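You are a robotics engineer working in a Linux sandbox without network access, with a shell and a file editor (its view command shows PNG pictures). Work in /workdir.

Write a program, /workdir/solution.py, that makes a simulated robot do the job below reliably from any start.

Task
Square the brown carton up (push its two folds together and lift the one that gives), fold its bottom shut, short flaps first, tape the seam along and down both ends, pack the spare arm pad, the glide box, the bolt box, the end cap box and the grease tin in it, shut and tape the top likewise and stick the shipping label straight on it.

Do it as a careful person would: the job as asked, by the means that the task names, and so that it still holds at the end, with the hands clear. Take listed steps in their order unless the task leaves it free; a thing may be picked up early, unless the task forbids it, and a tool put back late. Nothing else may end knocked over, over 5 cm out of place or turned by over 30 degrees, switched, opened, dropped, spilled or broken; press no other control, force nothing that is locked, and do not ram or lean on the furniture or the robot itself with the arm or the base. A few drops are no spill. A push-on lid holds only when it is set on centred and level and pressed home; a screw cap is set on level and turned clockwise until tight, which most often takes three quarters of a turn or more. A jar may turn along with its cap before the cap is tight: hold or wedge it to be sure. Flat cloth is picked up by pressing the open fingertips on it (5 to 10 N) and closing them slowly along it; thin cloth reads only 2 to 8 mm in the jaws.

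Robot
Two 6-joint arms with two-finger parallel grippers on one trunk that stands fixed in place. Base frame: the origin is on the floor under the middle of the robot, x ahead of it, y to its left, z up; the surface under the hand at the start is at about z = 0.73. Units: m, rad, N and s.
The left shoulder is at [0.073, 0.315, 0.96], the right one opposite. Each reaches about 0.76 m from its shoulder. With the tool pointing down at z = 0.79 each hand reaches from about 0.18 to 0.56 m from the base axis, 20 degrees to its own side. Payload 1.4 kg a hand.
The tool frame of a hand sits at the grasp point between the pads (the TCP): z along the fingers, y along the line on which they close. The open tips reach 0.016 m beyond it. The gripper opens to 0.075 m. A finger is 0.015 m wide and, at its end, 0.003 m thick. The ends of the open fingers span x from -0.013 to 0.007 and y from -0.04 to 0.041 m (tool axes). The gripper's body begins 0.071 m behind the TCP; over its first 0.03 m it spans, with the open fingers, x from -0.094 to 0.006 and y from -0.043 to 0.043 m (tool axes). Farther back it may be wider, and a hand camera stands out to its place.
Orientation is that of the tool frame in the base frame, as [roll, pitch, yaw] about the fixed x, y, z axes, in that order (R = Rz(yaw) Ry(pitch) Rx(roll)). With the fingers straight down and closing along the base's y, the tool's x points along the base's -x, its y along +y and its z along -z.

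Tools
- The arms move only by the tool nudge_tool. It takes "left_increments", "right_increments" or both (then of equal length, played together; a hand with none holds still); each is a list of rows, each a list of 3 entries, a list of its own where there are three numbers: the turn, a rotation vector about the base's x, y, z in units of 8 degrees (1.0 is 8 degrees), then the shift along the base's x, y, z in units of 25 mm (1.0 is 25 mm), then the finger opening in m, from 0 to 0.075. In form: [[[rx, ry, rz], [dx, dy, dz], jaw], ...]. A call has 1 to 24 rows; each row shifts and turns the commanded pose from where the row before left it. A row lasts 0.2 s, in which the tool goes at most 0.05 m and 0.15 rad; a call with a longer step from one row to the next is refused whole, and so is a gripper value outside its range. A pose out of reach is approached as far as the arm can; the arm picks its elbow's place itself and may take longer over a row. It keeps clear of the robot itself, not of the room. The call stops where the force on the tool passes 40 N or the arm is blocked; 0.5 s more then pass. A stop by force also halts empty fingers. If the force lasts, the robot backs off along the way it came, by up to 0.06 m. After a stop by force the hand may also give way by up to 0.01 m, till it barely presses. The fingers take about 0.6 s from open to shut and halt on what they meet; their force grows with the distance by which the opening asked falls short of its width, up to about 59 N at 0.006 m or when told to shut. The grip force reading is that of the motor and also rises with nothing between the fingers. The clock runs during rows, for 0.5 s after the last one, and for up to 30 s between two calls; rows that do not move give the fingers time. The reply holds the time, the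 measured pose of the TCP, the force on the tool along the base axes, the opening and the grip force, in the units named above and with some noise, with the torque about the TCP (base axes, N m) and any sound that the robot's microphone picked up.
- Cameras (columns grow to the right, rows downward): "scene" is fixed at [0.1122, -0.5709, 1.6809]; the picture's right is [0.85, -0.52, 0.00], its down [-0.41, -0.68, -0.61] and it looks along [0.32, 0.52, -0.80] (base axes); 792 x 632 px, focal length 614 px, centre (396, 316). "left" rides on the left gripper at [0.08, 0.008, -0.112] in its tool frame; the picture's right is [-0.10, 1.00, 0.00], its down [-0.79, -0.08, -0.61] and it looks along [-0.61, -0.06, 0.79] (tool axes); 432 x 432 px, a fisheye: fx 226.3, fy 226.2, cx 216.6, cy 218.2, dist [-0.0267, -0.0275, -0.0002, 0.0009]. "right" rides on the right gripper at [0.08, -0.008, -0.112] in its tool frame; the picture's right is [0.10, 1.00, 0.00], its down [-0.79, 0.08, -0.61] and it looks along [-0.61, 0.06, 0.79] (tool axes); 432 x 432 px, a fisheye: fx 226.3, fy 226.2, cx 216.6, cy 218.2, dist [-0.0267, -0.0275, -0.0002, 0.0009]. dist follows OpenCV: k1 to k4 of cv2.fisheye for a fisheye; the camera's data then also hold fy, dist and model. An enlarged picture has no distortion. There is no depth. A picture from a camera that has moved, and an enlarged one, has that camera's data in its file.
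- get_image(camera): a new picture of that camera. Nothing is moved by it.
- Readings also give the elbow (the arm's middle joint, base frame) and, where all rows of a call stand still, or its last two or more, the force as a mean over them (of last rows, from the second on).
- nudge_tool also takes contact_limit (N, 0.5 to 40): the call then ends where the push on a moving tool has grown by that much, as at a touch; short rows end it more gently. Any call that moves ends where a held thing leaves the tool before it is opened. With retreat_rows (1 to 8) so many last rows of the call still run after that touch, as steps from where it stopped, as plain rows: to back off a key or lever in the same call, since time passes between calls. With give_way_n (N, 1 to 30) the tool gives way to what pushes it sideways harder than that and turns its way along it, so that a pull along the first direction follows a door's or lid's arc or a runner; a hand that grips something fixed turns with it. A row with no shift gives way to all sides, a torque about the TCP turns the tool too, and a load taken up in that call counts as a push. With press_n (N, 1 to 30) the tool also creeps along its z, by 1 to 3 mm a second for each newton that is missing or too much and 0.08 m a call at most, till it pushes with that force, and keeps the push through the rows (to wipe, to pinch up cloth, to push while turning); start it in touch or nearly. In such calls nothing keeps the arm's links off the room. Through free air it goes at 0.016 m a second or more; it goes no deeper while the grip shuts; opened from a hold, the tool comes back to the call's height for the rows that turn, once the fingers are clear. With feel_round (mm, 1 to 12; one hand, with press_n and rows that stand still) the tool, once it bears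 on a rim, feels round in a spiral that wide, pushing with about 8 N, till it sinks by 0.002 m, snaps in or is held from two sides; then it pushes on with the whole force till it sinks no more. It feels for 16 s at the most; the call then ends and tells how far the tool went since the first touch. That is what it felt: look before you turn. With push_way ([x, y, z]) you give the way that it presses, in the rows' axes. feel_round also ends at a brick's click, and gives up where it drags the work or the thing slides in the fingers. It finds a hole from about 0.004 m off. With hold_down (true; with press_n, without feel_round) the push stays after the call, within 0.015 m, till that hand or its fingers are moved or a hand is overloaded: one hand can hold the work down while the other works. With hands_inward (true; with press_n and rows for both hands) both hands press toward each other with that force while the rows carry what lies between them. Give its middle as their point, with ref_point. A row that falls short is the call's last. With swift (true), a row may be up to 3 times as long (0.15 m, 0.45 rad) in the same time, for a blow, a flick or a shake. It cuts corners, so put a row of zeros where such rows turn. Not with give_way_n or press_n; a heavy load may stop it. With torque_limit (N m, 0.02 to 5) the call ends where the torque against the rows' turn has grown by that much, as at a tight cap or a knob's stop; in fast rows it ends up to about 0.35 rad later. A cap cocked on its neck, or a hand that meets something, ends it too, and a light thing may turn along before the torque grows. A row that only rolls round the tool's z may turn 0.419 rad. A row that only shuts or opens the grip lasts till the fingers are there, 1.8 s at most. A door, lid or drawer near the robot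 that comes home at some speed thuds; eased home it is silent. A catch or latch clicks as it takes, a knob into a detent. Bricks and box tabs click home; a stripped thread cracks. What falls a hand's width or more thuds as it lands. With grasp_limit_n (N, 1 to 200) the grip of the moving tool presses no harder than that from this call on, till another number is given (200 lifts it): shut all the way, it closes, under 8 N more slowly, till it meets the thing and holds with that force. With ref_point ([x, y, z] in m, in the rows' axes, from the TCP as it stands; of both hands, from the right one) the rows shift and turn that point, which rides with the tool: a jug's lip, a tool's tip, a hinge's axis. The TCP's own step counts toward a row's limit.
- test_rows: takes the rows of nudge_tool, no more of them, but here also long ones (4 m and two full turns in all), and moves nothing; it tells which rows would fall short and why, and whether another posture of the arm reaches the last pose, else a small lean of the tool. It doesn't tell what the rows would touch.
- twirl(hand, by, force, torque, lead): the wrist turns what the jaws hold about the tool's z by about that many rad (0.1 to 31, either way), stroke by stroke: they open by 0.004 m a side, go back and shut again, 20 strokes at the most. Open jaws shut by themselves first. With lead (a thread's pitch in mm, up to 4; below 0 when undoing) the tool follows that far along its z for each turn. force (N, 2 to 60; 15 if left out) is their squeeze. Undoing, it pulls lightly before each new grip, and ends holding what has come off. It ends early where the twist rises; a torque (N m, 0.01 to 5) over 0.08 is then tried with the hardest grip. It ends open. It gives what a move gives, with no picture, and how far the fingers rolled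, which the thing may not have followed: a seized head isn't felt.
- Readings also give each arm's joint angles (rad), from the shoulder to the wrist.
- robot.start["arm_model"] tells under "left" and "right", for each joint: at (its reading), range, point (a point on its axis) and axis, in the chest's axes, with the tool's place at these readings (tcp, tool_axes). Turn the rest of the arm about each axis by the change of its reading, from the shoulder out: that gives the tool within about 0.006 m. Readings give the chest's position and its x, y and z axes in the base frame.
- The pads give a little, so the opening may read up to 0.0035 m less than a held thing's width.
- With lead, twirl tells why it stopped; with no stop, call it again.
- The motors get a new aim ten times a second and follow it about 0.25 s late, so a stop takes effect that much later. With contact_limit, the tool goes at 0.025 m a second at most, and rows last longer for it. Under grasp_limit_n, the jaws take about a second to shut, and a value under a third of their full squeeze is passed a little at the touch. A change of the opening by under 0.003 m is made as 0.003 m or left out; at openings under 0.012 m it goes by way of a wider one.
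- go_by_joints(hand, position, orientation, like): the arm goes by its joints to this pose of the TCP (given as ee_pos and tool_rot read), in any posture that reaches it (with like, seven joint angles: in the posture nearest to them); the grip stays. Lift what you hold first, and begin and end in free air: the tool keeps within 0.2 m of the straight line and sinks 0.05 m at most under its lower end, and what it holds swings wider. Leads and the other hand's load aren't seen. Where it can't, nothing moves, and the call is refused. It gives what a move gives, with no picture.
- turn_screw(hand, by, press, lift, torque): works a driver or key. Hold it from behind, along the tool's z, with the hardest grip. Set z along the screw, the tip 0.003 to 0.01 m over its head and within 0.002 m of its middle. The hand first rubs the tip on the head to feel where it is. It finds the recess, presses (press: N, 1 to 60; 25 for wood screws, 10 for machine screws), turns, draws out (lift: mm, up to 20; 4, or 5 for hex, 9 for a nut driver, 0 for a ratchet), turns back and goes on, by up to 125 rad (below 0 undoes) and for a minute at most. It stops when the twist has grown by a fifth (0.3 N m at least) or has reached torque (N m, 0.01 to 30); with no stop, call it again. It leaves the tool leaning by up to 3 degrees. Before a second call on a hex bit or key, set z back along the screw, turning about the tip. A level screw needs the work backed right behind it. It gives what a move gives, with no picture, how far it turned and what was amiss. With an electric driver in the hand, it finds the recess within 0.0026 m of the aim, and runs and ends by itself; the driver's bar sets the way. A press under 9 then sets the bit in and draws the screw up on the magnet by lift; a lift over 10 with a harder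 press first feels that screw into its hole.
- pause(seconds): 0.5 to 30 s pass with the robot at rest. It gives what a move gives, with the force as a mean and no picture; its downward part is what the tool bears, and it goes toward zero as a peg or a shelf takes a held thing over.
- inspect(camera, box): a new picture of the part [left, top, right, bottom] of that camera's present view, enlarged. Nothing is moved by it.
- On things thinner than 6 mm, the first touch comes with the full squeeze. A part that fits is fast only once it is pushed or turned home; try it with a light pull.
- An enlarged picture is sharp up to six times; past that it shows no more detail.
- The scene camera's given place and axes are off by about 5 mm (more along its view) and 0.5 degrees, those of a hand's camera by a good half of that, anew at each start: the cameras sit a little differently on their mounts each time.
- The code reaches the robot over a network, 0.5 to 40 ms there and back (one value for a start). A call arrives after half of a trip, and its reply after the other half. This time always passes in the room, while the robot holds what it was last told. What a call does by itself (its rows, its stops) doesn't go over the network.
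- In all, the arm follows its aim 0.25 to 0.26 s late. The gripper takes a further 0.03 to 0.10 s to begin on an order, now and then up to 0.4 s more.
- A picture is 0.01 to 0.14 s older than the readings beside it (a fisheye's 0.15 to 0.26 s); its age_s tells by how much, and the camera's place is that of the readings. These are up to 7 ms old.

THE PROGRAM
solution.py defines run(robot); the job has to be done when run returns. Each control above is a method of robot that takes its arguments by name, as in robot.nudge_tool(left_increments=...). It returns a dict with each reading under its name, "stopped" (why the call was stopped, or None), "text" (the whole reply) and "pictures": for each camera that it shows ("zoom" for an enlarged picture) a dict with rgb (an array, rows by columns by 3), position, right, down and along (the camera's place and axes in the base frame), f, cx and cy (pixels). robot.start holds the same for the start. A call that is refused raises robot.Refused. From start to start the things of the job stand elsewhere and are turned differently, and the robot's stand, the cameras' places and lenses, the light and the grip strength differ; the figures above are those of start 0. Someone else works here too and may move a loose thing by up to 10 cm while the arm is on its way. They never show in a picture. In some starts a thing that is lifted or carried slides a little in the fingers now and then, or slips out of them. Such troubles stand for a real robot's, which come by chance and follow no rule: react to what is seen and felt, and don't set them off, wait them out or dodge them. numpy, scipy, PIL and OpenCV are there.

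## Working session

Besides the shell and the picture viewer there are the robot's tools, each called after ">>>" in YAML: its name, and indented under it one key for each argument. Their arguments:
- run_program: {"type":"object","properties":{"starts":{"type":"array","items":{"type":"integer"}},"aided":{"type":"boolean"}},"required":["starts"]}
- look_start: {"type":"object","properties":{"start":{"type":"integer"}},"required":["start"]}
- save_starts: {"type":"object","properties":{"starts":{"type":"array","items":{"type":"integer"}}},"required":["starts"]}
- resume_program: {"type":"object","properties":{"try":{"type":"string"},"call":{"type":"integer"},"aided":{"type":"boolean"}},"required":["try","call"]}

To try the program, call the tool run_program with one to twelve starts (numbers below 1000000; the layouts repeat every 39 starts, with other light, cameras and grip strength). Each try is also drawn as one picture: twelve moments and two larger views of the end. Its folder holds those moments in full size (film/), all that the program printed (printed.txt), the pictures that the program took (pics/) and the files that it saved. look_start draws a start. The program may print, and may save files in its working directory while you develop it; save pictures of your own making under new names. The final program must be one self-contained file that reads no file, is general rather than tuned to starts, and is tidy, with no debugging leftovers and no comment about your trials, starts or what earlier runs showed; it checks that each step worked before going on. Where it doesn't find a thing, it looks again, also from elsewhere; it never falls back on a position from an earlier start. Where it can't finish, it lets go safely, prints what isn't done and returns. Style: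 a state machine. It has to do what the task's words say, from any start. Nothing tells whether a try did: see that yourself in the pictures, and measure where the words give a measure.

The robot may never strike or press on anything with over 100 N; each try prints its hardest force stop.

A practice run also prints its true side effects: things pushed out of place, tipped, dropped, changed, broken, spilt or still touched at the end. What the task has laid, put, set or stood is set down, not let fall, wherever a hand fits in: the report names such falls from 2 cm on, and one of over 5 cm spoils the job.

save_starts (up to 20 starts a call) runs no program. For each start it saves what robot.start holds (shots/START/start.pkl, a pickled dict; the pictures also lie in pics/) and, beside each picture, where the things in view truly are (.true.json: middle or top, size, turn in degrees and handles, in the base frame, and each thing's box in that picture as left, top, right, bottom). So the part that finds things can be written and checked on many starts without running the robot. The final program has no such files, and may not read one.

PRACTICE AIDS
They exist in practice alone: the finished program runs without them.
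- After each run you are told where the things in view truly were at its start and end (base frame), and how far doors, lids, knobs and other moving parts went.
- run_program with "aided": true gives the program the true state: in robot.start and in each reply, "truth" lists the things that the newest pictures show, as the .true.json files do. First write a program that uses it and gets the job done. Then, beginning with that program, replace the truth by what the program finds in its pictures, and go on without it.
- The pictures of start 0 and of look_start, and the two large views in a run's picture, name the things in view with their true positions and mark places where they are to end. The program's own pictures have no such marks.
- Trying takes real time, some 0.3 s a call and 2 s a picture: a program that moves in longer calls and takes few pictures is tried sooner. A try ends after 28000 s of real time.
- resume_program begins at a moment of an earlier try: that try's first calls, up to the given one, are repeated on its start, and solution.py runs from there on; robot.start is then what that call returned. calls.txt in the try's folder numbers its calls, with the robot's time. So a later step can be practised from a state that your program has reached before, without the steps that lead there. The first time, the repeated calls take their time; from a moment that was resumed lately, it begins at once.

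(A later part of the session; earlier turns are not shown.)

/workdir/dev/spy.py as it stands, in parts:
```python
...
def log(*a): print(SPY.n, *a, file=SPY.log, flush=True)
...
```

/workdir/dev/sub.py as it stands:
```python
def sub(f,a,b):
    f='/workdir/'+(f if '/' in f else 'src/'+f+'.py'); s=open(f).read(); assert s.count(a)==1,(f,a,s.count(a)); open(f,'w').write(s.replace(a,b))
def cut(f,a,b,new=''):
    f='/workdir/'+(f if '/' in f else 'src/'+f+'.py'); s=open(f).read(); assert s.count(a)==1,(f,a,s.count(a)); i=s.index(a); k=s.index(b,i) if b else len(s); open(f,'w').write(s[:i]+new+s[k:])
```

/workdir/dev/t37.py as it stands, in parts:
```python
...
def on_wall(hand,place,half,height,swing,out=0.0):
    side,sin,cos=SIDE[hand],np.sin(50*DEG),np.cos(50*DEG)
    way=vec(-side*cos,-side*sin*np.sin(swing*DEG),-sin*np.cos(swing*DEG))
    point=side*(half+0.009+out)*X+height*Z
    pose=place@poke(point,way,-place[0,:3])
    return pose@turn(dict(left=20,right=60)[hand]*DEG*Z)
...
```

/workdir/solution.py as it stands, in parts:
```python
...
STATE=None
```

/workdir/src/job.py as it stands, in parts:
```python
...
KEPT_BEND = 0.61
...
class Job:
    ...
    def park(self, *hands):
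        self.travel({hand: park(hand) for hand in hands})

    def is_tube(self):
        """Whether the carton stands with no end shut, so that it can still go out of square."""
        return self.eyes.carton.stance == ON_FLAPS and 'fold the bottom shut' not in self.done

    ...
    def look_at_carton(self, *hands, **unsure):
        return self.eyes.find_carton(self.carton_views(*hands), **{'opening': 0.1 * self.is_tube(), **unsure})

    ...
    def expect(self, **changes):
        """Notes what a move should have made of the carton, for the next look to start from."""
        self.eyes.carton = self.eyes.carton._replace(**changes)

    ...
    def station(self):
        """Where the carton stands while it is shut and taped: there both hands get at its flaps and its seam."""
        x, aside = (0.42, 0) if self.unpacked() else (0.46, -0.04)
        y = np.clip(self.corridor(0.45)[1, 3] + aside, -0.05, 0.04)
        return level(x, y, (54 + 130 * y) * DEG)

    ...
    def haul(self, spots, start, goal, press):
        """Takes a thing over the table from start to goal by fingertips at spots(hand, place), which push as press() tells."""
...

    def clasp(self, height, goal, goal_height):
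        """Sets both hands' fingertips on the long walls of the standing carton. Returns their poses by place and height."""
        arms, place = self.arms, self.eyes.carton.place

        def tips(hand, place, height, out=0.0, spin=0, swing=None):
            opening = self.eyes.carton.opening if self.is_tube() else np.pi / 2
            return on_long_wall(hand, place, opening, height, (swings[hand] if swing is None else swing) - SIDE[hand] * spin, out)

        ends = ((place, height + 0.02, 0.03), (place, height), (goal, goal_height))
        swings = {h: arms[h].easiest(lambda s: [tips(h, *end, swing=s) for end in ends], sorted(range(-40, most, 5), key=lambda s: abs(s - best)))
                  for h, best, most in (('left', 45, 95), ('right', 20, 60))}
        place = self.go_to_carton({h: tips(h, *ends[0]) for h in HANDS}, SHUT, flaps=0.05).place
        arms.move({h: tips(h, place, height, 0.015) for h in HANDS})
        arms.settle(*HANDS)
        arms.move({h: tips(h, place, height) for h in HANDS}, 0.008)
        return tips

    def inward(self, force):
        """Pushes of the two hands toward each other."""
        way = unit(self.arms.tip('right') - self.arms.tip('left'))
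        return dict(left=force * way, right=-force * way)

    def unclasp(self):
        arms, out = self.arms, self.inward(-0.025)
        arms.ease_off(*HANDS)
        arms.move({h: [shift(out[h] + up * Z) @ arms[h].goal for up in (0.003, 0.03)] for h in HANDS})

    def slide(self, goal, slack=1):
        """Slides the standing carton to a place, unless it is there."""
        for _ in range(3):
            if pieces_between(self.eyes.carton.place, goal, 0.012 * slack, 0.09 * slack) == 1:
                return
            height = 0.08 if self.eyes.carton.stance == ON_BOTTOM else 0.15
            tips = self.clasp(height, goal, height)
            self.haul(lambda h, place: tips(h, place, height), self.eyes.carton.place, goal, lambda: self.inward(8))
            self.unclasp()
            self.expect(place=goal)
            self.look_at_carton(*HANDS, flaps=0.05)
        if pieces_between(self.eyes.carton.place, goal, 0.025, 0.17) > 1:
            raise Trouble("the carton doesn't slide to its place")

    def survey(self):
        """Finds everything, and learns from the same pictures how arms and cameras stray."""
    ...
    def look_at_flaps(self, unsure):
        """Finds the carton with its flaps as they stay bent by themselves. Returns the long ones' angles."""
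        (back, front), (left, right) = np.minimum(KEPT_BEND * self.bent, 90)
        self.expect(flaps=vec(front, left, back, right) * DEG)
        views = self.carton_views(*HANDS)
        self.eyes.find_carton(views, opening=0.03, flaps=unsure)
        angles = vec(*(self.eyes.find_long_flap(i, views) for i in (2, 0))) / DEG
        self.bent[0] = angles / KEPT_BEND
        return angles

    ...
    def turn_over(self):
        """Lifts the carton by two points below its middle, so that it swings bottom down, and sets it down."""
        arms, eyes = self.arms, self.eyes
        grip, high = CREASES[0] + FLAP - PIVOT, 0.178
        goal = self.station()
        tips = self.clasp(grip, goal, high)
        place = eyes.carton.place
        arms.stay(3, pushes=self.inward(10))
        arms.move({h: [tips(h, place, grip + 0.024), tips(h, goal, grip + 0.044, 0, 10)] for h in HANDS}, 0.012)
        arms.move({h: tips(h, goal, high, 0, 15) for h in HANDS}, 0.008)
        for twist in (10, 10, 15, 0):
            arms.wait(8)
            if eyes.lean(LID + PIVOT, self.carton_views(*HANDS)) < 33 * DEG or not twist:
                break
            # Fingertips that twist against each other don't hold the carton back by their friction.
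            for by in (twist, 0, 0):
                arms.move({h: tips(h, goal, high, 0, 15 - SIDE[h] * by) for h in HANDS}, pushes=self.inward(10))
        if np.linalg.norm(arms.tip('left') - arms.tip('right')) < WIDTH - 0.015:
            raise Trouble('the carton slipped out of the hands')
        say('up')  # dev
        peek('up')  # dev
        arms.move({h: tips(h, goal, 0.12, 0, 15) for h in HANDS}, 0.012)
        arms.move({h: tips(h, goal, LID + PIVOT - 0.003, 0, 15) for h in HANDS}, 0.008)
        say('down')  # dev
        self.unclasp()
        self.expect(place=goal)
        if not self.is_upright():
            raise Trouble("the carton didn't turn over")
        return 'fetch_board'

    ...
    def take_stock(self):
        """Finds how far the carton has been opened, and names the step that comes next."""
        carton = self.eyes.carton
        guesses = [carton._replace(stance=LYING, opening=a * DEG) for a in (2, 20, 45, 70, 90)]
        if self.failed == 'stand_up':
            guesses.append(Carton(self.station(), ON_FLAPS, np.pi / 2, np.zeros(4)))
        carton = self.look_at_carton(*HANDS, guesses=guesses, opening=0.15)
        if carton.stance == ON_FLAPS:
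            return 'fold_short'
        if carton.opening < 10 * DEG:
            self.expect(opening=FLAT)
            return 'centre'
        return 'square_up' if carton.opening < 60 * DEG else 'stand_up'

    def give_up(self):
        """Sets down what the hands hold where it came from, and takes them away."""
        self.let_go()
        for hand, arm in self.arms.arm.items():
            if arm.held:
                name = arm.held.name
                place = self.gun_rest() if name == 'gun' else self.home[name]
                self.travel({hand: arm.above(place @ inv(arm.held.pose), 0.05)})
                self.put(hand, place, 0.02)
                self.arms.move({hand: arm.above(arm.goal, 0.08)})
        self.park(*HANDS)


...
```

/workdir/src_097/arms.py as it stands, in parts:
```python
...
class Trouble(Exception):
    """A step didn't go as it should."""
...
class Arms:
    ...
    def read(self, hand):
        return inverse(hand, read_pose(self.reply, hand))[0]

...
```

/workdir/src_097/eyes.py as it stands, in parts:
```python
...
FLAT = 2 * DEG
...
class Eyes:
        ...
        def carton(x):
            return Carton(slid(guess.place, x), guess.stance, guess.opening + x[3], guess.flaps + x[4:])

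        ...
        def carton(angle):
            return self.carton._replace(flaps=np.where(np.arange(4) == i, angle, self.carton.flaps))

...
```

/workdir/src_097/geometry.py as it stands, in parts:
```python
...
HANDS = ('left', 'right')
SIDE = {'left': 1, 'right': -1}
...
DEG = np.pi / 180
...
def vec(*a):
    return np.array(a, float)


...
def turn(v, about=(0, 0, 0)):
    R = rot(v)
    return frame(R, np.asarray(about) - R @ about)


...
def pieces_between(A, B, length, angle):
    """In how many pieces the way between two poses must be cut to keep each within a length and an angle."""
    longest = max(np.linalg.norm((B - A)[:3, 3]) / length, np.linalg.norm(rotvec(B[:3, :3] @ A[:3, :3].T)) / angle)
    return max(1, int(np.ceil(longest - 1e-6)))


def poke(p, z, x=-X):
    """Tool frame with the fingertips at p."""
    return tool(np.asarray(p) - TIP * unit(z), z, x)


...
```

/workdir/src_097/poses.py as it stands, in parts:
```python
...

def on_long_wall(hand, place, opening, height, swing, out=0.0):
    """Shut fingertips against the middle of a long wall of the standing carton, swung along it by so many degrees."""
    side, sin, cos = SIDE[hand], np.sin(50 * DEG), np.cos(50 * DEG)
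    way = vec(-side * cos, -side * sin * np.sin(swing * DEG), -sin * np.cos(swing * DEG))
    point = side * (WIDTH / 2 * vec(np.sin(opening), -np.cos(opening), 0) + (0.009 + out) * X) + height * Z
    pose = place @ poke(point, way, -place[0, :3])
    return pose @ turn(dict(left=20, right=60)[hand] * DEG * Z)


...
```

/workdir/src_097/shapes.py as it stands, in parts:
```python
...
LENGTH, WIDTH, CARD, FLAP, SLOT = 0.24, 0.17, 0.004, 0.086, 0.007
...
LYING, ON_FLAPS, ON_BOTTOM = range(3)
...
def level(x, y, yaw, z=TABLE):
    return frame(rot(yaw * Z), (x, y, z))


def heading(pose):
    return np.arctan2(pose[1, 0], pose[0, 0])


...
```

```bash
cd /workdir; cat dev/sub.py; cat > /tmp/e1.py <<'EOF'
exec(open('/workdir/dev/sub.py').read())
cut('job','    def clasp(self','        ends = ((place, height + 0.02','''    def clasp(self, height, goal, goal_height, short=False):
        """Sets both hands' fingertips on the standing carton's long or short walls. Returns their poses by place and height."""
        arms, place = self.arms, self.eyes.carton.place

        def tips(hand, place, height, out=0.0, spin=0, swing=None):
            opening = self.eyes.carton.opening if self.is_tube() else np.pi / 2
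            wall = (place @ turn(np.pi / 2 * Z), LENGTH, np.pi / 2) if short else (place, WIDTH, opening)
            return on_wall(hand, *wall, height, (swings[hand] if swing is None else swing) - SIDE[hand] * spin, out)

''')
cut('job','    def slide(self','        if pieces_between(self.eyes.carton.place, goal, 0.025, 0.17) > 1:\n            raise Trouble("the carton doesn\'t slide','''    def slide(self, goal, slack=1):
        """Slides the standing carton to a place, unless it is there."""
        for _ in range(4):
            if pieces_between(self.eyes.carton.place, goal, 0.012 * slack, 0.09 * slack) == 1:
                return
            # Turned too far for the hands to get at its long walls, it is first turned back by its short ones.
            short = heading(self.eyes.carton.place) < 39 * DEG
            aim = level(0.42, goal[1, 3] / 2, 46 * DEG) if short else goal
            height = 0.08 if self.eyes.carton.stance == ON_BOTTOM else 0.15
            tips = self.clasp(height, aim, height, short)
            self.haul(lambda h, place: tips(h, place, height), self.eyes.carton.place, aim, lambda: self.inward(8))
            self.unclasp()
            self.expect(place=aim)
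            self.look_at_carton(*HANDS, flaps=0.05)
''')
cut('poses','def on_long_wall','    pose = place @ poke(point, way, -place[0, :3])','''def on_wall(hand, place, span, opening, height, swing, out=0.0):
    """Shut fingertips against the middle of one of two walls a span apart, swung along it by so many degrees."""
    side, sin, cos = SIDE[hand], np.sin(50 * DEG), np.cos(50 * DEG)
    way = vec(-side * cos, -side * sin * np.sin(swing * DEG), -sin * np.cos(swing * DEG))
    point = side * (span / 2 * vec(np.sin(opening), -np.cos(opening), 0) + (0.009 + out) * X) + height * Z
''')
sub('job','''        (back, front), (left, right) = np.minimum(KEPT_BEND * self.bent, 90)
        self.expect(flaps=vec(front, left, back, right) * DEG)
''','''        (back, front), (left, right) = np.minimum(KEPT_BEND * self.bent, 90)
        self.expect(flaps=vec(front, left, back, right) * DEG)
        self.park(*HANDS)
''')
cut('job','        if carton.stance == ON_FLAPS:\n            return \'fold_short\'','    def give_up','''        if carton.stance == ON_FLAPS or carton.opening >= 60 * DEG:
            self.done.add('square the carton up')
            return 'stand_up' if carton.stance == LYING else 'fold_short'
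        if carton.opening >= 10 * DEG:
            return 'square_up'
        self.expect(opening=FLAT)
        return 'centre'

''')
sub('job','''        goal = self.station()
        tips = self.clasp(grip, goal, high)
''','''        goal = self.station()
        self.slide(goal, 2.5)
        tips = self.clasp(grip, goal, high)
''')
EOF
python3 /tmp/e1.py; grep -n "on_long_wall" src/* dev/*.py | head; sed -n '/def clasp/,/def survey/p' src/job.py; cat dev/spy.py
```

```text
def sub(f,a,b):
    f='/workdir/'+(f if '/' in f else 'src/'+f+'.py'); s=open(f).read(); assert s.count(a)==1,(f,a,s.count(a)); open(f,'w').write(s.replace(a,b))
def cut(f,a,b,new=''):
    f='/workdir/'+(f if '/' in f else 'src/'+f+'.py'); s=open(f).read(); assert s.count(a)==1,(f,a,s.count(a)); i=s.index(a); k=s.index(b,i) if b else len(s); open(f,'w').write(s[:i]+new+s[k:])
    def clasp(self, height, goal, goal_height, short=False):
        """Sets both hands' fingertips on the standing carton's long or short walls. Returns their poses by place and height."""
        arms, place = self.arms, self.eyes.carton.place

        def tips(hand, place, height, out=0.0, spin=0, swing=None):
            opening = self.eyes.carton.opening if self.is_tube() else np.pi / 2
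            wall = (place @ turn(np.pi / 2 * Z), LENGTH, np.pi / 2) if short else (place, WIDTH, opening)
            return on_wall(hand, *wall, height, (swings[hand] if swing is None else swing) - SIDE[hand] * spin, out)

        ends = ((place, height + 0.02, 0.03), (place, height), (goal, goal_height))
        swings = {h: arms[h].easiest(lambda s: [tips(h, *end, swing=s) for end in ends], sorted(range(-40, most, 5), key=lambda s: abs(s - best)))
                  for h, best, most in (('left', 45, 95), ('right', 20, 60))}
        place = self.go_to_carton({h: tips(h, *ends[0]) for h in HANDS}, SHUT, flaps=0.05).place
        arms.move({h: tips(h, place, height, 0.015) for h in HANDS})
        arms.settle(*HANDS)
        arms.move({h: tips(h, place, height) for h in HANDS}, 0.008)
        return tips

    def inward(self, force):
        """Pushes of the two hands toward each other."""
        way = unit(self.arms.tip('right') - self.arms.tip('left'))
        return dict(left=force * way, right=-force * way)

    def unclasp(self):
        arms, out = self.arms, self.inward(-0.025)
        arms.ease_off(*HANDS)
        arms.move({h: [shift(out[h] + up * Z) @ arms[h].goal for up in (0.003, 0.03)] for h in HANDS})

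    def slide(self, goal, slack=1):
        """Slides the standing carton to a place, unless it is there."""
        for _ in range(4):
            if pieces_between(self.eyes.carton.place, goal, 0.012 * slack, 0.09 * slack) == 1:
                return
            # Turned too far for the hands to get at its long walls, it is first turned back by its short ones.
            short = heading(self.eyes.carton.place) < 39 * DEG
            aim = level(0.42, goal[1, 3] / 2, 46 * DEG) if short else goal
            height = 0.08 if self.eyes.carton.stance == ON_BOTTOM else 0.15
            tips = self.clasp(height, aim, height, short)
            self.haul(lambda h, place: tips(h, place, height), self.eyes.carton.place, aim, lambda: self.inward(8))
            self.unclasp()
            self.expect(place=aim)
            self.look_at_carton(*HANDS, flaps=0.05)
        if pieces_between(self.eyes.carton.place, goal, 0.025, 0.17) > 1:
            raise Trouble("the carton doesn't slide to its place")

    def survey(self):

# ---------------------------------------------------------------- dev only
import pickle, time, base64
np.set_printoptions(precision=1, suppress=True, linewidth=200)
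class Spy:
    def __init__(s, robot):
        s.robot, s.start, s.Refused, s.n, s.truth, s.shots = robot, robot.start, robot.Refused, 0, {}, []
        s.log = open('log.txt', 'w'); s.box = None; s.gauge = np.eye(4); s.marks = {}; s.clock = 0
        s.take(robot.start)
    def take(s, r):
        s.now = r.get('truth') or []
        for t in s.now: s.truth[t['name']] = t
        if s.now: s.box = truth_carton(s.now, s.box)
    def __getattr__(s, name):
        def call(**kw):
            s.n += 1; r = getattr(s.robot, name)(**kw); s.clock = r.get('clock', s.clock)
            if name in ('get_image', 'inspect'): s.take(r)
            odd = {k: v for k, v in r.items() if not (k.startswith(('left_', 'right_', 'chest')) or 'stops so far' in k or 'joints allow' in k or 'times; it' in k or k in ('text', 'clock', 'pictures', 'truth', 'taken', 'arm_model')) and v is not None}
            if odd and not QUIET(odd): log('   !', name, str(odd)[:170])
            return r
        return call
QUIET = lambda odd: False
def log(*a): print(SPY.n, *a, file=SPY.log, flush=True)
def fmt(v):
    if isinstance(v, float): return '%.2f' % v
    if isinstance(v, (list, tuple)): return '[' + ' '.join(map(fmt, v)) + ']'
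    if isinstance(v, dict): return '{' + ' '.join(k[:1] + ':' + fmt(x) for k, x in v.items()) + '}'
    return ' '.join(str(v).split())
def true_text():
    if not SPY.box: return ''
    K, th, fl = SPY.box; K = SPY.gauge @ K
    ends = ['/'.join('%.0f' % fl[w, e] if (w, e) in fl else '?' for w in WALLS) for e in (-1, 1)]
    return 'T[%.3f %.3f %.3f] a[%.2f %.2f %.2f] b%.0f tilt %.0f open %.1f bot %s top %s' % (*K[:3, 3], *K[:3, 0], np.arctan2(-K[0, 1], K[1, 1]) / DEG, np.arcsin(K[2, 1]) / DEG, th / DEG, *ends)
def state_of():
    j = SPY.job; plain = lambda o: {k: v for k, v in o.__dict__.items() if k not in ('robot', 'arms', 'eyes', 'arm', 'scene', 'reply', 'held', 'carton', 'leaflet')}
    return dict(job=plain(j), eyes=plain(j.eyes), arms={h: plain(j.arms[h]) for h in HANDS}, held={h: j.arms[h].held and tuple(j.arms[h].held) for h in HANDS},
                leaflet=[tuple(p) for p in j.eyes.leaflet], carton=j.eyes.carton and tuple(j.eyes.carton), n=SPY.n, gauge=SPY.gauge, box=SPY.box, truth=SPY.truth, reply={k: v for k, v in j.arms.reply.items() if k not in ('pictures', 'text', 'truth')})
def restore(j, st):
    j.__dict__.update(st['job']); j.eyes.__dict__.update(st['eyes']); j.eyes.carton = st['carton'] and Carton(*st['carton']); j.eyes.leaflet = [Part(*p) for p in st.get('leaflet', [])]
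    for h in HANDS: j.arms[h].__dict__.update(st['arms'][h]); j.arms[h].held = st['held'][h] and Held(*st['held'][h])
def note(tag, views=None, carton=None, thing=None, **kw):
    text = ' '.join(k + ' ' + fmt(v) for k, v in kw.items())
    if tag == 'survey' and SPY.box:
        E = SPY.job.eyes; SPY.gauge = E.carton.middle() @ inv(SPY.box[0]); SPY.gauge = slid(np.eye(4), (*SPY.gauge[:2, 3], heading(SPY.gauge)))
        text += ' gauge ' + off(E.carton.middle(), SPY.box[0]); P = _true_poses(SPY.truth.values())
        text += ''.join(' | %s %.0f %.0f %.0f' % (n[:5], *((E.things[n] - SPY.gauge @ P[n])[:2, 3] * 1000), 0 if 'tin' in n else ((heading(E.things[n]) - heading(SPY.gauge @ P[n])) / DEG + 90) % 180 - 90) for n in P)
    if carton:
        M = carton.middle(); text += ' at %.3f %.3f %.0f open %.0f flaps %s' % (*carton.place[:2, 3], heading(carton.place) / DEG, carton.opening / DEG, '/'.join('%.0f' % a for a in carton.flaps / DEG))
        if SPY.box:
            K = SPY.gauge @ SPY.box[0]; text += ' err %s %.1f ' % (fmt((M - K)[:3, 3] * 1000), ((np.arctan2(M[1, 1], M[0, 1]) - np.arctan2(K[1, 1], K[0, 1])) / DEG + 90) % 180 - 90) + true_text()[true_text().index('tilt'):]
    if thing:
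        name, pose = thing; P = _true_poses(SPY.truth.values()); text += ' ' + name + ' at %.3f %.3f %.3f %.0f' % (*pose[:3, 3], heading(pose) / DEG) + (' err ' + fmt(off(pose, SPY.gauge @ P[name])) if name in P else '')
    log(tag, text)
    if views:
        pickle.dump(dict(state=state_of(), found=carton and tuple(carton), thing=thing, views=[(v.camera, v.call, v.meta, v.reply) for v in views]), open('n%04d_%s.pkl' % (SPY.n, tag.replace(' ', '_')), 'wb'))
def say(tag, *hands):
    A = SPY.job.arms
    for h in hands or HANDS:
        T, C = A.pose(h), A[h].goal
        log('  ', tag, h[0], 'dp', fmt(((T - C)[:3, 3] * 1000).round().astype(int)), 'F', fmt(A.force(h)), 'jaw %.1f' % (1000 * A.opening(h)))
def peek(tag, radius=0.27):
    E = SPY.job.eyes
    if not SPY.box: log('  ', tag); return 0
    E.overlook(SPY.box[0][:3, 3], radius); log('  ', tag, true_text(), 'F', *[fmt(SPY.job.arms.force(h).round().astype(int)) for h in HANDS]); return SPY.box[1] / DEG
def mark(state):
    SPY.marks[state] = pickle.loads(pickle.dumps(dict(state_of(), state=state))); pickle.dump(SPY.marks, open('marks.pkl', 'wb')); log('== %s t=%.0f' % (state, SPY.clock), *(['rss', __import__('resource').getrusage(0).ru_maxrss // 1024] if state in ('turn_gun', None) else []))
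    return None if state == STOP else state
_view_of = Eyes.view_of
def view_of(self, camera, picture):
    v = _view_of(self, camera, picture); v.call = SPY.n; v.meta = {k: x for k, x in picture.items() if k != 'rgb'}
    v.reply = {k: x for k, x in self.arms.reply.items() if k.startswith(('left_', 'right_'))}; return v
Eyes.view_of = view_of
def spy(job, state):
    global SPY
    SPY = Spy(job.arms.robot); SPY.job = job; job.arms.robot = job.eyes.robot = SPY
    if STATE:
        restore(job, STATE); SPY.n, SPY.gauge, SPY.box, state = STATE['n'], STATE['gauge'], STATE['box'], STATE['state']; SPY.truth = dict(STATE['truth'], **SPY.truth)
    return job, state
_eyes_init = Eyes.__init__
def eyes_init(self, robot, arms):
    if STATE: robot.start['pictures'] = {c: dict(m, rgb=np.zeros(m['shape'], np.uint8)) for c, m in METAS.items()}
    _eyes_init(self, robot, arms)
Eyes.__init__ = eyes_init
def guarded(f):
    def g(*a, **k):
        try: return f(*a, **k)
        except Trouble: raise
        except Exception as e: log('DEVFAIL', f.__name__, repr(e)[:150]); return a[0] if f.__name__ == 'mark' else 0
    return g
note, say, peek, mark = map(guarded, (note, say, peek, mark))
ROLLERS = False
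@guarded
def true_roller(centre):
    if not (ROLLERS and SPY.box): return
    A = SPY.job.arms; SPY.get_image(camera='scene'); t = SPY.truth['red tape gun']; G = A.pose('right') @ A['right'].held.pose
    c, h = vec(*t['centre']), vec(*t['handles'][0]); a, b = unit(G[:3, :3] @ vec(-0.094, -0.016, 0)), unit(SPY.gauge[:3, :3] @ (h - c))
    R = rot(np.cross(a, b)) @ G[:3, :3]; p = apply(SPY.gauge, c) + R @ ROLLER; K = SPY.gauge @ SPY.box[0]
    C = level(*K[:2, 3], heading(centre) + ((np.arctan2(K[1, 1], K[0, 1]) - np.arctan2(centre[1, 1], centre[0, 1]) + np.pi / 2) % np.pi - np.pi / 2), K[2, 3])
    log('     true roll', fmt((apply(inv(C), p) * 1000).round().astype(int)), 'gun err', fmt((centre[:3, :3].T @ (p - A.tip('right')) * 1000).round().astype(int)), 'swivel', fmt((centre[:3, :3].T @ np.cross(a, b) / DEG).round().astype(int)), 'carton moved', fmt((centre[:3, :3].T @ (C - centre)[:3, 3] * 1000).round().astype(int)), '%.1f' % ((heading(C) - heading(centre)) / DEG))
```

```bash
cd /workdir; cat > /tmp/x1.py <<'EOF'
STATE['job']['tries']=Counter()
EOF
python3 dev/build.py resume=098_start96:fold_long extra=/tmp/x1.py stop=tape
```

```text
resume 098_start96 call 612
```

>>> resume_program:
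  try: "098_start96"
  call: 612
  aided: true

```text
start 96: the program ran to its end; ended at 922 s after 65 calls; force stops 0; side effects: none; picture: runs/100_start96/film.png
truly, at the start (base frame, m): brown carton middle [0.422, 0.003, 0.732], turned -58.0 degrees; spare arm pad middle [0.556, 0.267, 0.754], turned -96.0 degrees; brown carton inside top [0.385, -0.021, 0.818], turned -58.0 degrees; glide box middle [0.351, 0.328, 0.761], turned -96.0 degrees; bolt box middle [0.446, 0.324, 0.757], turned -96.0 degrees; end cap box middle [0.341, 0.234, 0.759], turned -6.0 degrees; grease tin middle [0.446, 0.228, 0.757], turned -96.0 degrees; shipping label middle [0.485, -0.565, 0.817], turned -90.0 degrees; teal work t-shirt middle [0.427, 0.573, 0.774], its own corners (two of the hem, then the upper outer ends) [[0.333, 0.564, 0.734], [0.437, 0.592, 0.732], [0.346, 0.444, 0.742], [0.358, 0.632, 0.731]], the middle of its top edge [0.537, 0.54, 0.734], 12% lying open; red tape gun middle [0.463, -0.41, 0.771], turned 0.0 degrees; packing board middle [0.47, -0.495, 0.736], turned -90.0 degrees; label feeder middle [0.511, -0.565, 0.779], turned -90.0 degrees; brown carton right bottom flap middle [0.456, -0.218, 0.735], turned to -0.0 degrees (shut 90.0, open 0.0); brown carton back bottom flap middle [0.434, -0.19, 0.742], turned to 0.0 degrees (shut 90.0, open 0.0); order board middle [0.461, 0.277, 0.736], turned -96.0 degrees; brown carton back wall middle [0.513, -0.14, 0.742], turned to 178.0 degrees (shut 90.0, open 0.0)
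truly, at the end (base frame, m): brown carton middle [0.416, -0.12, 0.782], turned 144.0 degrees; spare arm pad middle [0.502, -0.036, 0.749], turned 143.0 degrees; glide box middle [0.449, -0.076, 0.754], turned -36.0 degrees; end cap box middle [0.446, -0.076, 0.79], turned -35.0 degrees; grease tin middle [0.485, -0.024, 0.806], turned -82.0 degrees; shipping label middle [0.485, -0.565, 0.817], turned -90.0 degrees; red tape gun middle [0.33, -0.52, 0.771], turned 32.0 degrees; teal work t-shirt middle [0.427, 0.573, 0.774], its own corners (two of the hem, then the upper outer ends) [[0.333, 0.564, 0.734], [0.437, 0.592, 0.732], [0.346, 0.444, 0.742], [0.358, 0.632, 0.731]], the middle of its top edge [0.537, 0.54, 0.734], 12% lying open; packing board middle [0.47, -0.495, 0.736], turned -90.0 degrees; label feeder middle [0.511, -0.565, 0.779], turned -90.0 degrees; order board middle [0.461, 0.277, 0.736], turned -96.0 degrees; brown carton front top flap middle [0.436, -0.092, 0.859], turned to 53.4 degrees (shut 90.0, open 0.0); brown carton left top flap middle [0.528, -0.096, 0.83], turned to 88.5 degrees (shut 90.0, open 0.0); brown carton left wall middle [0.564, -0.121, 0.782], turned to 88.6 degrees (shut 90.0, open 0.0)
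truly, parts that move: brown carton right bottom flap turns from 90 (shut) to 0 (open) degrees: -0 at the start, -0.6 to 148.2 on the way, 89.7 at the end; brown carton back bottom flap turns from 90 (shut) to 0 (open) degrees: 0 at the start, -2.7 to 90.3 on the way, 90 at the end; brown carton back wall turns from 90 (shut) to 0 (open) degrees: 178 at the start, 45 to 178 on the way, 91.4 at the end; brown carton left wall turns from 90 (shut) to 0 (open) degrees: 2 at the start, 2 to 135 on the way, 88.6 at the end; brown carton left top flap turns from 90 (shut) to 0 (open) degrees: 0 at the start, 0 to 141.2 on the way, 88.5 at the end; brown carton front top flap turns from 90 (shut) to 0 (open) degrees: 0 at the start, -2.2 to 90.3 on the way, 53.4 at the end; brown carton left bottom flap turns from 90 (shut) to 0 (open) degrees: 0 at the start, -0.7 to 151.7 on the way, 89.7 at the end; brown carton front bottom flap turns from 90 (shut) to 0 (open) degrees: 0 at the start, -2.1 to 90.3 on the way, 90 at the end
Not done: tape the top, put the tape gun back, stick the label on.
```

```bash
cd /workdir; cut -c1-200 runs/100_start96/log.txt; python3 - <<'EOF'
from PIL import Image
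im=Image.open('/workdir/runs/100_start96/film.png'); print(im.size)
EOF
```

```text
616 carton met [0.57] at 0.472 -0.008 31 open 93 flaps -2/94/-1/89 err [-1.8 1.8 0.8] 0.1 tilt 0 open 87.7 bot 90/90/90/90 top -1/90/-1/94
622   haul lag [ 3. 5. -4. 0.] pull [0. 0. 0. 0.]
623   haul lag [-5. 2. -3. 3.] pull [ 0.1 0.3 -0.2 0. ]
629 carton met [0.58] at 0.450 -0.006 40 open 93 flaps -1/93/-1/89 err [-1. 0.4 0.7] -0.1 tilt -0 open 87.7 bot 90/90/90/90 top -1/86/-1/94
633 carton met [0.69] at 0.449 -0.005 41 open 93 flaps -1/93/-1/88 err [-1.8 1.2 0.7] 0.1 tilt -0 open 87.7 bot 90/90/90/90 top -1/86/-1/94
639   haul lag [ 5. -4. -6. 5.] pull [0. 0. 0. 0.]
640   haul lag [ 4. -3. -4. 3.] pull [ 0.2 -0.2 -0.3 0.3]
646 carton met [0.80] at 0.463 -0.050 52 open 93 flaps -1/93/-2/86 err [-1.2 -0.1 0.7] 0.2 tilt -0 open 87.7 bot 90/90/90/90 top -1/86/-1/94
650 carton met [0.64] at 0.464 -0.049 52 open 93 flaps -2/93/-3/86 err [-0.7 0.8 0.7] 0.3 tilt 0 open 87.7 bot 90/90/90/90 top -1/86/-1/94
653    stroke 16 10 tips 16 9 reach 70 52 T[0.466 -0.048 0.782] a[-0.00 0.00 1.00] b-127 tilt 0 open 88.0 bot 90/90/90/90 top 9/86/14/94 F [-2 -5 -2] [ 3 4 -1]
655    stroke 34 10 tips 26 9 reach 69 51 T[0.466 -0.048 0.782] a[-0.00 0.00 1.00] b-127 tilt 0 open 88.0 bot 90/90/90/90 top 9/86/23/94 F [-1 -7 -5] [2 4 0]
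659    stroke 30 16 tips 26 13 reach 56 71 T[0.465 -0.048 0.782] a[-0.00 -0.00 1.00] b-127 tilt 0 open 88.2 bot 90/90/90/90 top 13/86/22/94 F [-2 -5 -5] [3 4 1]
661    stroke 30 50 tips 25 50 reach 56 64 T[0.465 -0.047 0.782] a[-0.00 -0.00 1.00] b-127 tilt 0 open 88.6 bot 90/90/90/90 top 47/88/22/94 F [-1 -5 -5] [ 3 3 -2]
665    stroke 32 48 tips 27 47 reach 70 65 T[0.464 -0.048 0.782] a[-0.00 -0.00 1.00] b-126 tilt 0 open 88.6 bot 90/90/90/90 top 45/88/23/94 F [-3 -5 -4] [ 3 2 -2]
667    stroke 50 52 tips 48 51 reach 69 64 T[0.464 -0.047 0.782] a[-0.00 -0.00 1.00] b-126 tilt 0 open 88.6 bot 90/90/90/90 top 49/88/44/94 F [-1 -5 -6] [ 3 2 -2]
669    stroke 70 70 tips 71 71 reach 67 63 T[0.464 -0.047 0.782] a[-0.00 -0.00 1.00] b-126 tilt 0 open 88.6 bot 90/90/90/90 top 66/89/68/94 F [ 0 -3 -6] [ 2 0 -3]
671    stroke 90 90 tips 95 94 reach 61 62 T[0.464 -0.047 0.782] a[-0.00 -0.00 1.00] b-126 tilt 0 open 88.6 bot 90/90/90/90 top 90/90/90/94 F [ 1 -2 -7] [ 0 -2 -3]
677 carton met [0.70] at 0.463 -0.048 54 open 92 flaps 54/90/54/89 err [-1.1 -0.3 0.7] 0.0 tilt -0 open 88.6 bot 90/90/90/90 top 53/88/90/94
677 long flap was 53.87 got [54.3] met [0.66 0.66]
677 long flap was 54.14 got [54.2] met [0.68 0.70]
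677 == tape t=922
(1280, 1000)
```

```bash
cd /workdir; grep -h "taped" runs/09[128]*/log.txt | awk '{print $4}' | sort | uniq -c;  grep -h "taped" runs/09[128]*/log.txt | awk '{print $6}' | sort | uniq -c; grep -h "taped" runs/09[128]*/log.txt | awk '{print $8}' | sort | uniq -c; for r in 098_start93 098_start79; do grep -m1 -B70 "taped" runs/$r/log.txt | grep -v '!' | grep -E "roll|held|carton" | head -14 | cut -c1-170; done
```

```text
      3 rr
     39 rrr
      2 rsrr
      3 rsrrr
      4 seam
      2 srrr
      7 rrrrrrrrrrr
     41 rrrrrrrrrrrr
      1 rrrrrrrrrrrrrr
      4 rs
      4 
     25 rrrs
     12 rrrsrs
      8 rrrsrsrs
      1 rrrsrsrsrsrs
      1 rrs
      2 rrsrrs
247 carton met [0.55] at 0.423 0.050 63 open 89 flaps 90/90/90/90 err [-1.5 4.6 0.8] -1.3 tilt 0 open 87.9 bot 90/93/90/93 top 1/0/1/-0
251   roll to [-136 3] off [-3 -2 -3] steer [0 0 0] F [ 1.1 3.1 -1.1] extra 0.00 heard 
252   roll to [-136 3] off [-3 3 -4] steer [2 0 1] F [ 1.1 5.9 -1. ] extra 0.00 heard 
253   roll to [-136 12] off [-2 4 1] steer [3 0 3] F [ 1.3 5.9 -1.1] extra 0.03 heard rip
254   roll to [-136 21] off [-3 4 4] steer [4 0 3] F [ 1.8 6. -1.4] extra 0.06 heard 
255   roll to [-136 30] off [-1 4 6] steer [5 0 1] F [ 1.9 6. -1.7] extra 0.08 heard rip
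256   roll to [-136 37] off [-1 4 0] steer [ 6 0 -3] F [ 1.7 6. -1.4] extra 0.09 heard 
257   roll to [-136 42] off [0 4 1] steer [ 7 0 -2] F [ 1.8 6. -1.3] extra 0.08 heard 
258   roll to [-138 43] off [ 2 -2 5] steer [ 7 0 -3] F [ 1.6 0.1 -1.4] extra 0.00 heard 
259   roll to [-138 67] off [ 2 2 -2] steer [ 6 1 -5] F [ 0.9 0. -1.5] extra 0.00 heard 
260   roll to [-127 72] off [ 5 -2 -5] steer [ 5 0 -4] F [ 0.3 0.1 -0.7] extra 0.00 heard 
261   roll to [-112 70] off [ 1 2 -1] steer [ 2 1 -2] F [ 1. -0.1 -0.9] extra 0.00 heard 
262   roll to [-112 67] off [-1 1 -2] steer [ 2 0 -1] F [ 0.9 -0.1 -5. ] extra 0.00 heard rip
263   roll to [-112 67] off [-2 2 -4] steer [ 2 -1 0] F [ 0.3 0. -8.1] extra 0.00 heard 
244 carton met [0.60] at 0.440 -0.006 58 open 88 flaps 91/90/91/90 err [-1. 2.6 0.8] -0.1 tilt 0 open 87.7 bot 90/94/90/91 top 2/-0/1/0
247   roll to [-136 3] off [-2 3 -1] steer [0 0 0] F [ 0.8 2.8 -1.4] extra 0.00 heard 
248   roll to [-136 3] off [-1 7 -2] steer [1 0 1] F [ 0.4 5.6 -1. ] extra 0.00 heard 
249   roll to [-136 12] off [-3 8 -3] steer [1 0 2] F [ 0.6 5.8 -0.8] extra 0.19 heard rip
250   roll to [-136 21] off [-3 9 -1] steer [3 0 4] F [ 0.9 5.9 -1.1] extra 0.28 heard 
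251   roll to [-136 30] off [-1 9 2] steer [4 0 4] F [ 1. 5.9 -1.1] extra 0.32 heard 
252   roll to [-136 37] off [0 9 0] steer [5 0 3] F [ 0.9 6. -0.9] extra 0.36 heard rip
253   roll to [-136 42] off [ 0 9 -1] steer [5 0 3] F [ 0.7 6. -0.8] extra 0.38 heard 
254   roll to [-138 43] off [3 1 7] steer [5 0 3] F [ 1.1 -0.2 -1.1] extra 0.00 heard 
255   roll to [-138 67] off [ 5 -1 2] steer [ 4 -1 0] F [ 0.1 -0.1 -0.7] extra 0.00 heard 
256   roll to [-127 72] off [4 1 3] steer [ 1 0 -1] F [ 0.1 -0.2 -1.1] extra 0.00 heard rip
257   roll to [-112 70] off [1 1 0] steer [-1 -1 -3] F [ 0.7 -0.3 -1.6] extra 0.00 heard 
258   roll to [-112 67] off [-2 2 -1] steer [-1 -1 -3] F [ 0. -0.2 -4.7] extra 0.00 heard 
259   roll to [-112 67] off [-5 3 -4] steer [-1 -2 0] F [-0.4 0. -7.4] extra 0.00 heard 
```

```bash
cd /workdir; python3 - <<'EOF'
import glob,re
for f in sorted(glob.glob('runs/09[128]*/log.txt')):
    rows=[]
    for l in open(f):
        if '  roll to' in l:
            h=l.split('heard')[1]
            rows.append(''.join(w[0] for w in re.findall('rip|snap',h)) or '.')
        if ' taped ' in l:
            s=[r if len(r)==1 else '('+r+')' for r in rows]
            print(f[5:16],''.join(s[:8]),''.join(s[8:12]),''.join(s[12:24]),''.join(s[24:36]),''.join(s[36:41]),''.join(s[41:47]),''.join(s[47:]))
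            rows=[]
        if 'TROUBLE' in l: rows=[]
EOF
```

```text
091_start39 .r.r.r.. .... r.r.r.r.r.r. .r..r.r.r.r. ..... r.r.r. ..s
091_start39 r..r.r.. ...r .r.r.r.r.r.r r..r..r.r.r. ..... r.r.r(sr) (sr)s
091_start40 .r.r.r.. .... r.r.r.r.r.r. rr.r..r.r.r. ..... r.r.r. .s
091_start40 r..r.r.. .... r.r.rr.r.r.r .r.r..r.r.r. ..... rr.r.(sr) .s
091_start41 .r.r.r.. ...r ..r.r.r.r.r. rr..r.r.r.r. ..... r.r.r. .s
091_start41 .r.r.r.. ...r .r..rr..rr.r r..r..r.r.r. ..... rr..r. (srsr)s
091_start45 .r.r.r.. ..r. ..r.r.r.r.r. rr..r.r.r.r. ..... r.r... s
091_start45 .r.r.... .... r.r.r.r.r.r. rr..r.r.r.r. ..... r.r.r. .s
091_start45 .r.r.r.. ...r ..r.r.rr.r.r .r.r.r..r.r. ..... r.r.r(sr) .s
091_start48 .r.r.r.. ...r ..r.r.r.r.r. rr..r.r.r.r. ..... r.r.r. .s
091_start48 .r.r.r.. ...r .r..rr..rr.r r..r.r..r.r. ....r ..r.r(sr) .(srs)
091_start52 .r.r.r.. .... r.r.r.r.r.r. rr...rr.r.r. ..... rr..r. ..s
091_start52 .(rsr).r.r.. .... r.r.r.rr.r.r .r..r.r.r.r. ..... rr..r(sr) ..s
091_start57 .r.r.r.. ...r ..r.r.r.r.r. rr..r..rr.r. ..... rr..r. .s
091_start57 .rr..r.. ...r .r..r.rr.r.r .r.r..r.r.r. ..... r.r.r. (srsr)(srsrs)
091_start58 .rr..r.. ...r ..r.r.r.r.r. r.rr..r.r.r. ..... r.r.r. .s
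091_start58 ........ .... ............ ............ ..... .....r .s
091_start58 ........ .... ............ ............ ..... .....r .s
091_start58 ........ .... ............ ............ ..... .....r .s
091_start58 ........ .... ............ ............ ..... .....r .s
092_start81 r..r.r.. .... r.r.r.r.r.r. rr..r.r.r.r. ..... r.r.r. ..s
092_start81 (sr).r..r.. ...r .r..rr.r.r.r .r.r..r.r.r. ..... r.r.r. (srsr)s
092_start83 .r.r.r.. ...r ..r.rr.r.r.r .r.r..r.r.r. ..... r.r.r. .s
092_start83 .r.r.r.. ...r ...r.r.r.r.r r..r.r.r.r.. ..... r.r.r(sr) .s
092_start85 .r.r.r.. .... r.r.r.r.r.r. r.r.r.r.r.r. ..... r.r.r. .s
092_start85 .(sr).r.r.. ...r ..r.rr.r.r.r .r..r.r.r.r. ....r ..r.r(sr) .(srs)
092_start86 .r.r.r.. .... r.r.r.r.r.r. r.r.r..rr.r. ..... rr..r. .s
092_start86 .r.r.r.. .... rr.r.r.r.r.r .r.r..r.r.r. ..... rr..r(sr) .s
092_start88 .r.r.r.. ...r ..r.r.r.r.r. rr..r.r.r.r. ..... rr..r. .s
092_start88 .rr..r.. ...r .r.r.r.r.r.r .r.r..r.r.r. ..... r.r.r. (srsr)s
092_start89 .rr..r.. ...r ..r.r.r.rr.r .r.r.r..r.r. ..... r.r.r. .s
092_start89 .rr..r.. ...r ....rr.r.r.r r..r.r..r.r. ..... r.r.r(sr) (sr)s
092_start90 .r.r.r.. .... r..rr.r.r.r. r.r.r.r.r.r. ..... rr..r. .s
092_start90 .r.r.r.. .... r.r.r.r.r.r. rr..r.r.r.r. ..... r.r.r. (sr)s
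098_start79 ..r..r.. .r.. ...r.r.rr.r. r.r.r.r.r.r. ..... r.r.r. .s
098_start79 .r.r.r.. .... r..rr.r.r.r. r.r.r.r.r.r. ..... r.r.r. .s
098_start79 .r.r.r.. ...r ..r.r.rr..rr r..r..r.r.r. ..... r.r.r(sr) .s
098_start80 .r.r.r.. ...r ...rr.r.r.r. r.r.r..rr.r. ..... r.r.r. .s
098_start80 .r.r.r.. ...r ..r.r.r.r.r. r..r..r.rr.. ..... r.r.r. (sr)s
098_start91 .r.r.r.. .... r.r.r.r.r.r. rr..r.r.r.r. ....r .r.r.. ..s
098_start91 .(rsr)...r.. ...r .r..r.r.rr.r r....rrr..r. ....r ...r.(sr) rs
098_start91 .(rsr)...r.. ...r ..rr.r.r.r.r r....rrr..r. ..... rr.r.(sr) .s
098_start91 .r(sr)r.r.. .r.r r.r.r.r.rr.r r....rrr..r. ..... r..r.(sr) rs
098_start92 r..r.r.. ...r ..r.r.r.r.r. r.r.r.r.r.r. ..... r.r.r. .s
098_start92 .r.r.r.. .... rr.r.r.r.r.r .r.r.r..r.r. ..... r.r.r(sr) (sr)s
098_start93 ..r.r... ...r ..r.r.rr..r. ..r.r.r.r.r. ..... r.r.r. .s
098_start93 .r..rr.. .... r.r.r.rr.r.r .r.r.r..r.r. ..... rr.r.. .s
098_start93 .r.r..r. ...r ....rr.r.r.r .r.r.r.r.r.. ..... r.r.r(sr) ..s
098_start94 .r.rr... ...r ..r.r.r.r.r. rr..r.r.r.r. ..... r.r.r. .s
098_start94 .r.r.r.. ...r ....rr.r.r.r .r.r..r.r.r. ....r .r..r(sr) .s
098_start95 .r.r.r.. ...r ..r.r.r.r.r. rr..r.r.r.r. ....r ..r.r. .s
098_start95 .(rsr)r..r.. ...r ..r.rr.r.r.r .r..r.r.rr.. ....r .r.r.(sr) .s
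098_start96 r..r.r.. ...r ..r.r.r.r.r. rr..r.r.r.r. ..... rr..r. .s
```

```bash
cd /workdir; dev/dd 3 7 >/dev/null 2>&1; dev/df 3 7 2>&1 | tail -20; python3 dev/build.py
```

```text
3 draw_label around r -0.000@832 label
3 lay_label around l -0.000@876 label; around r 0.003@876 label; arms -0.022@872
7 survey; around r 0.003@324 gun
7 stand_up; trunk r 0.018@486
7 draw_label around r -0.000@832 label
7 lay_label around l -0.000@876 label; around r 0.003@876 label; arms -0.022@872
```

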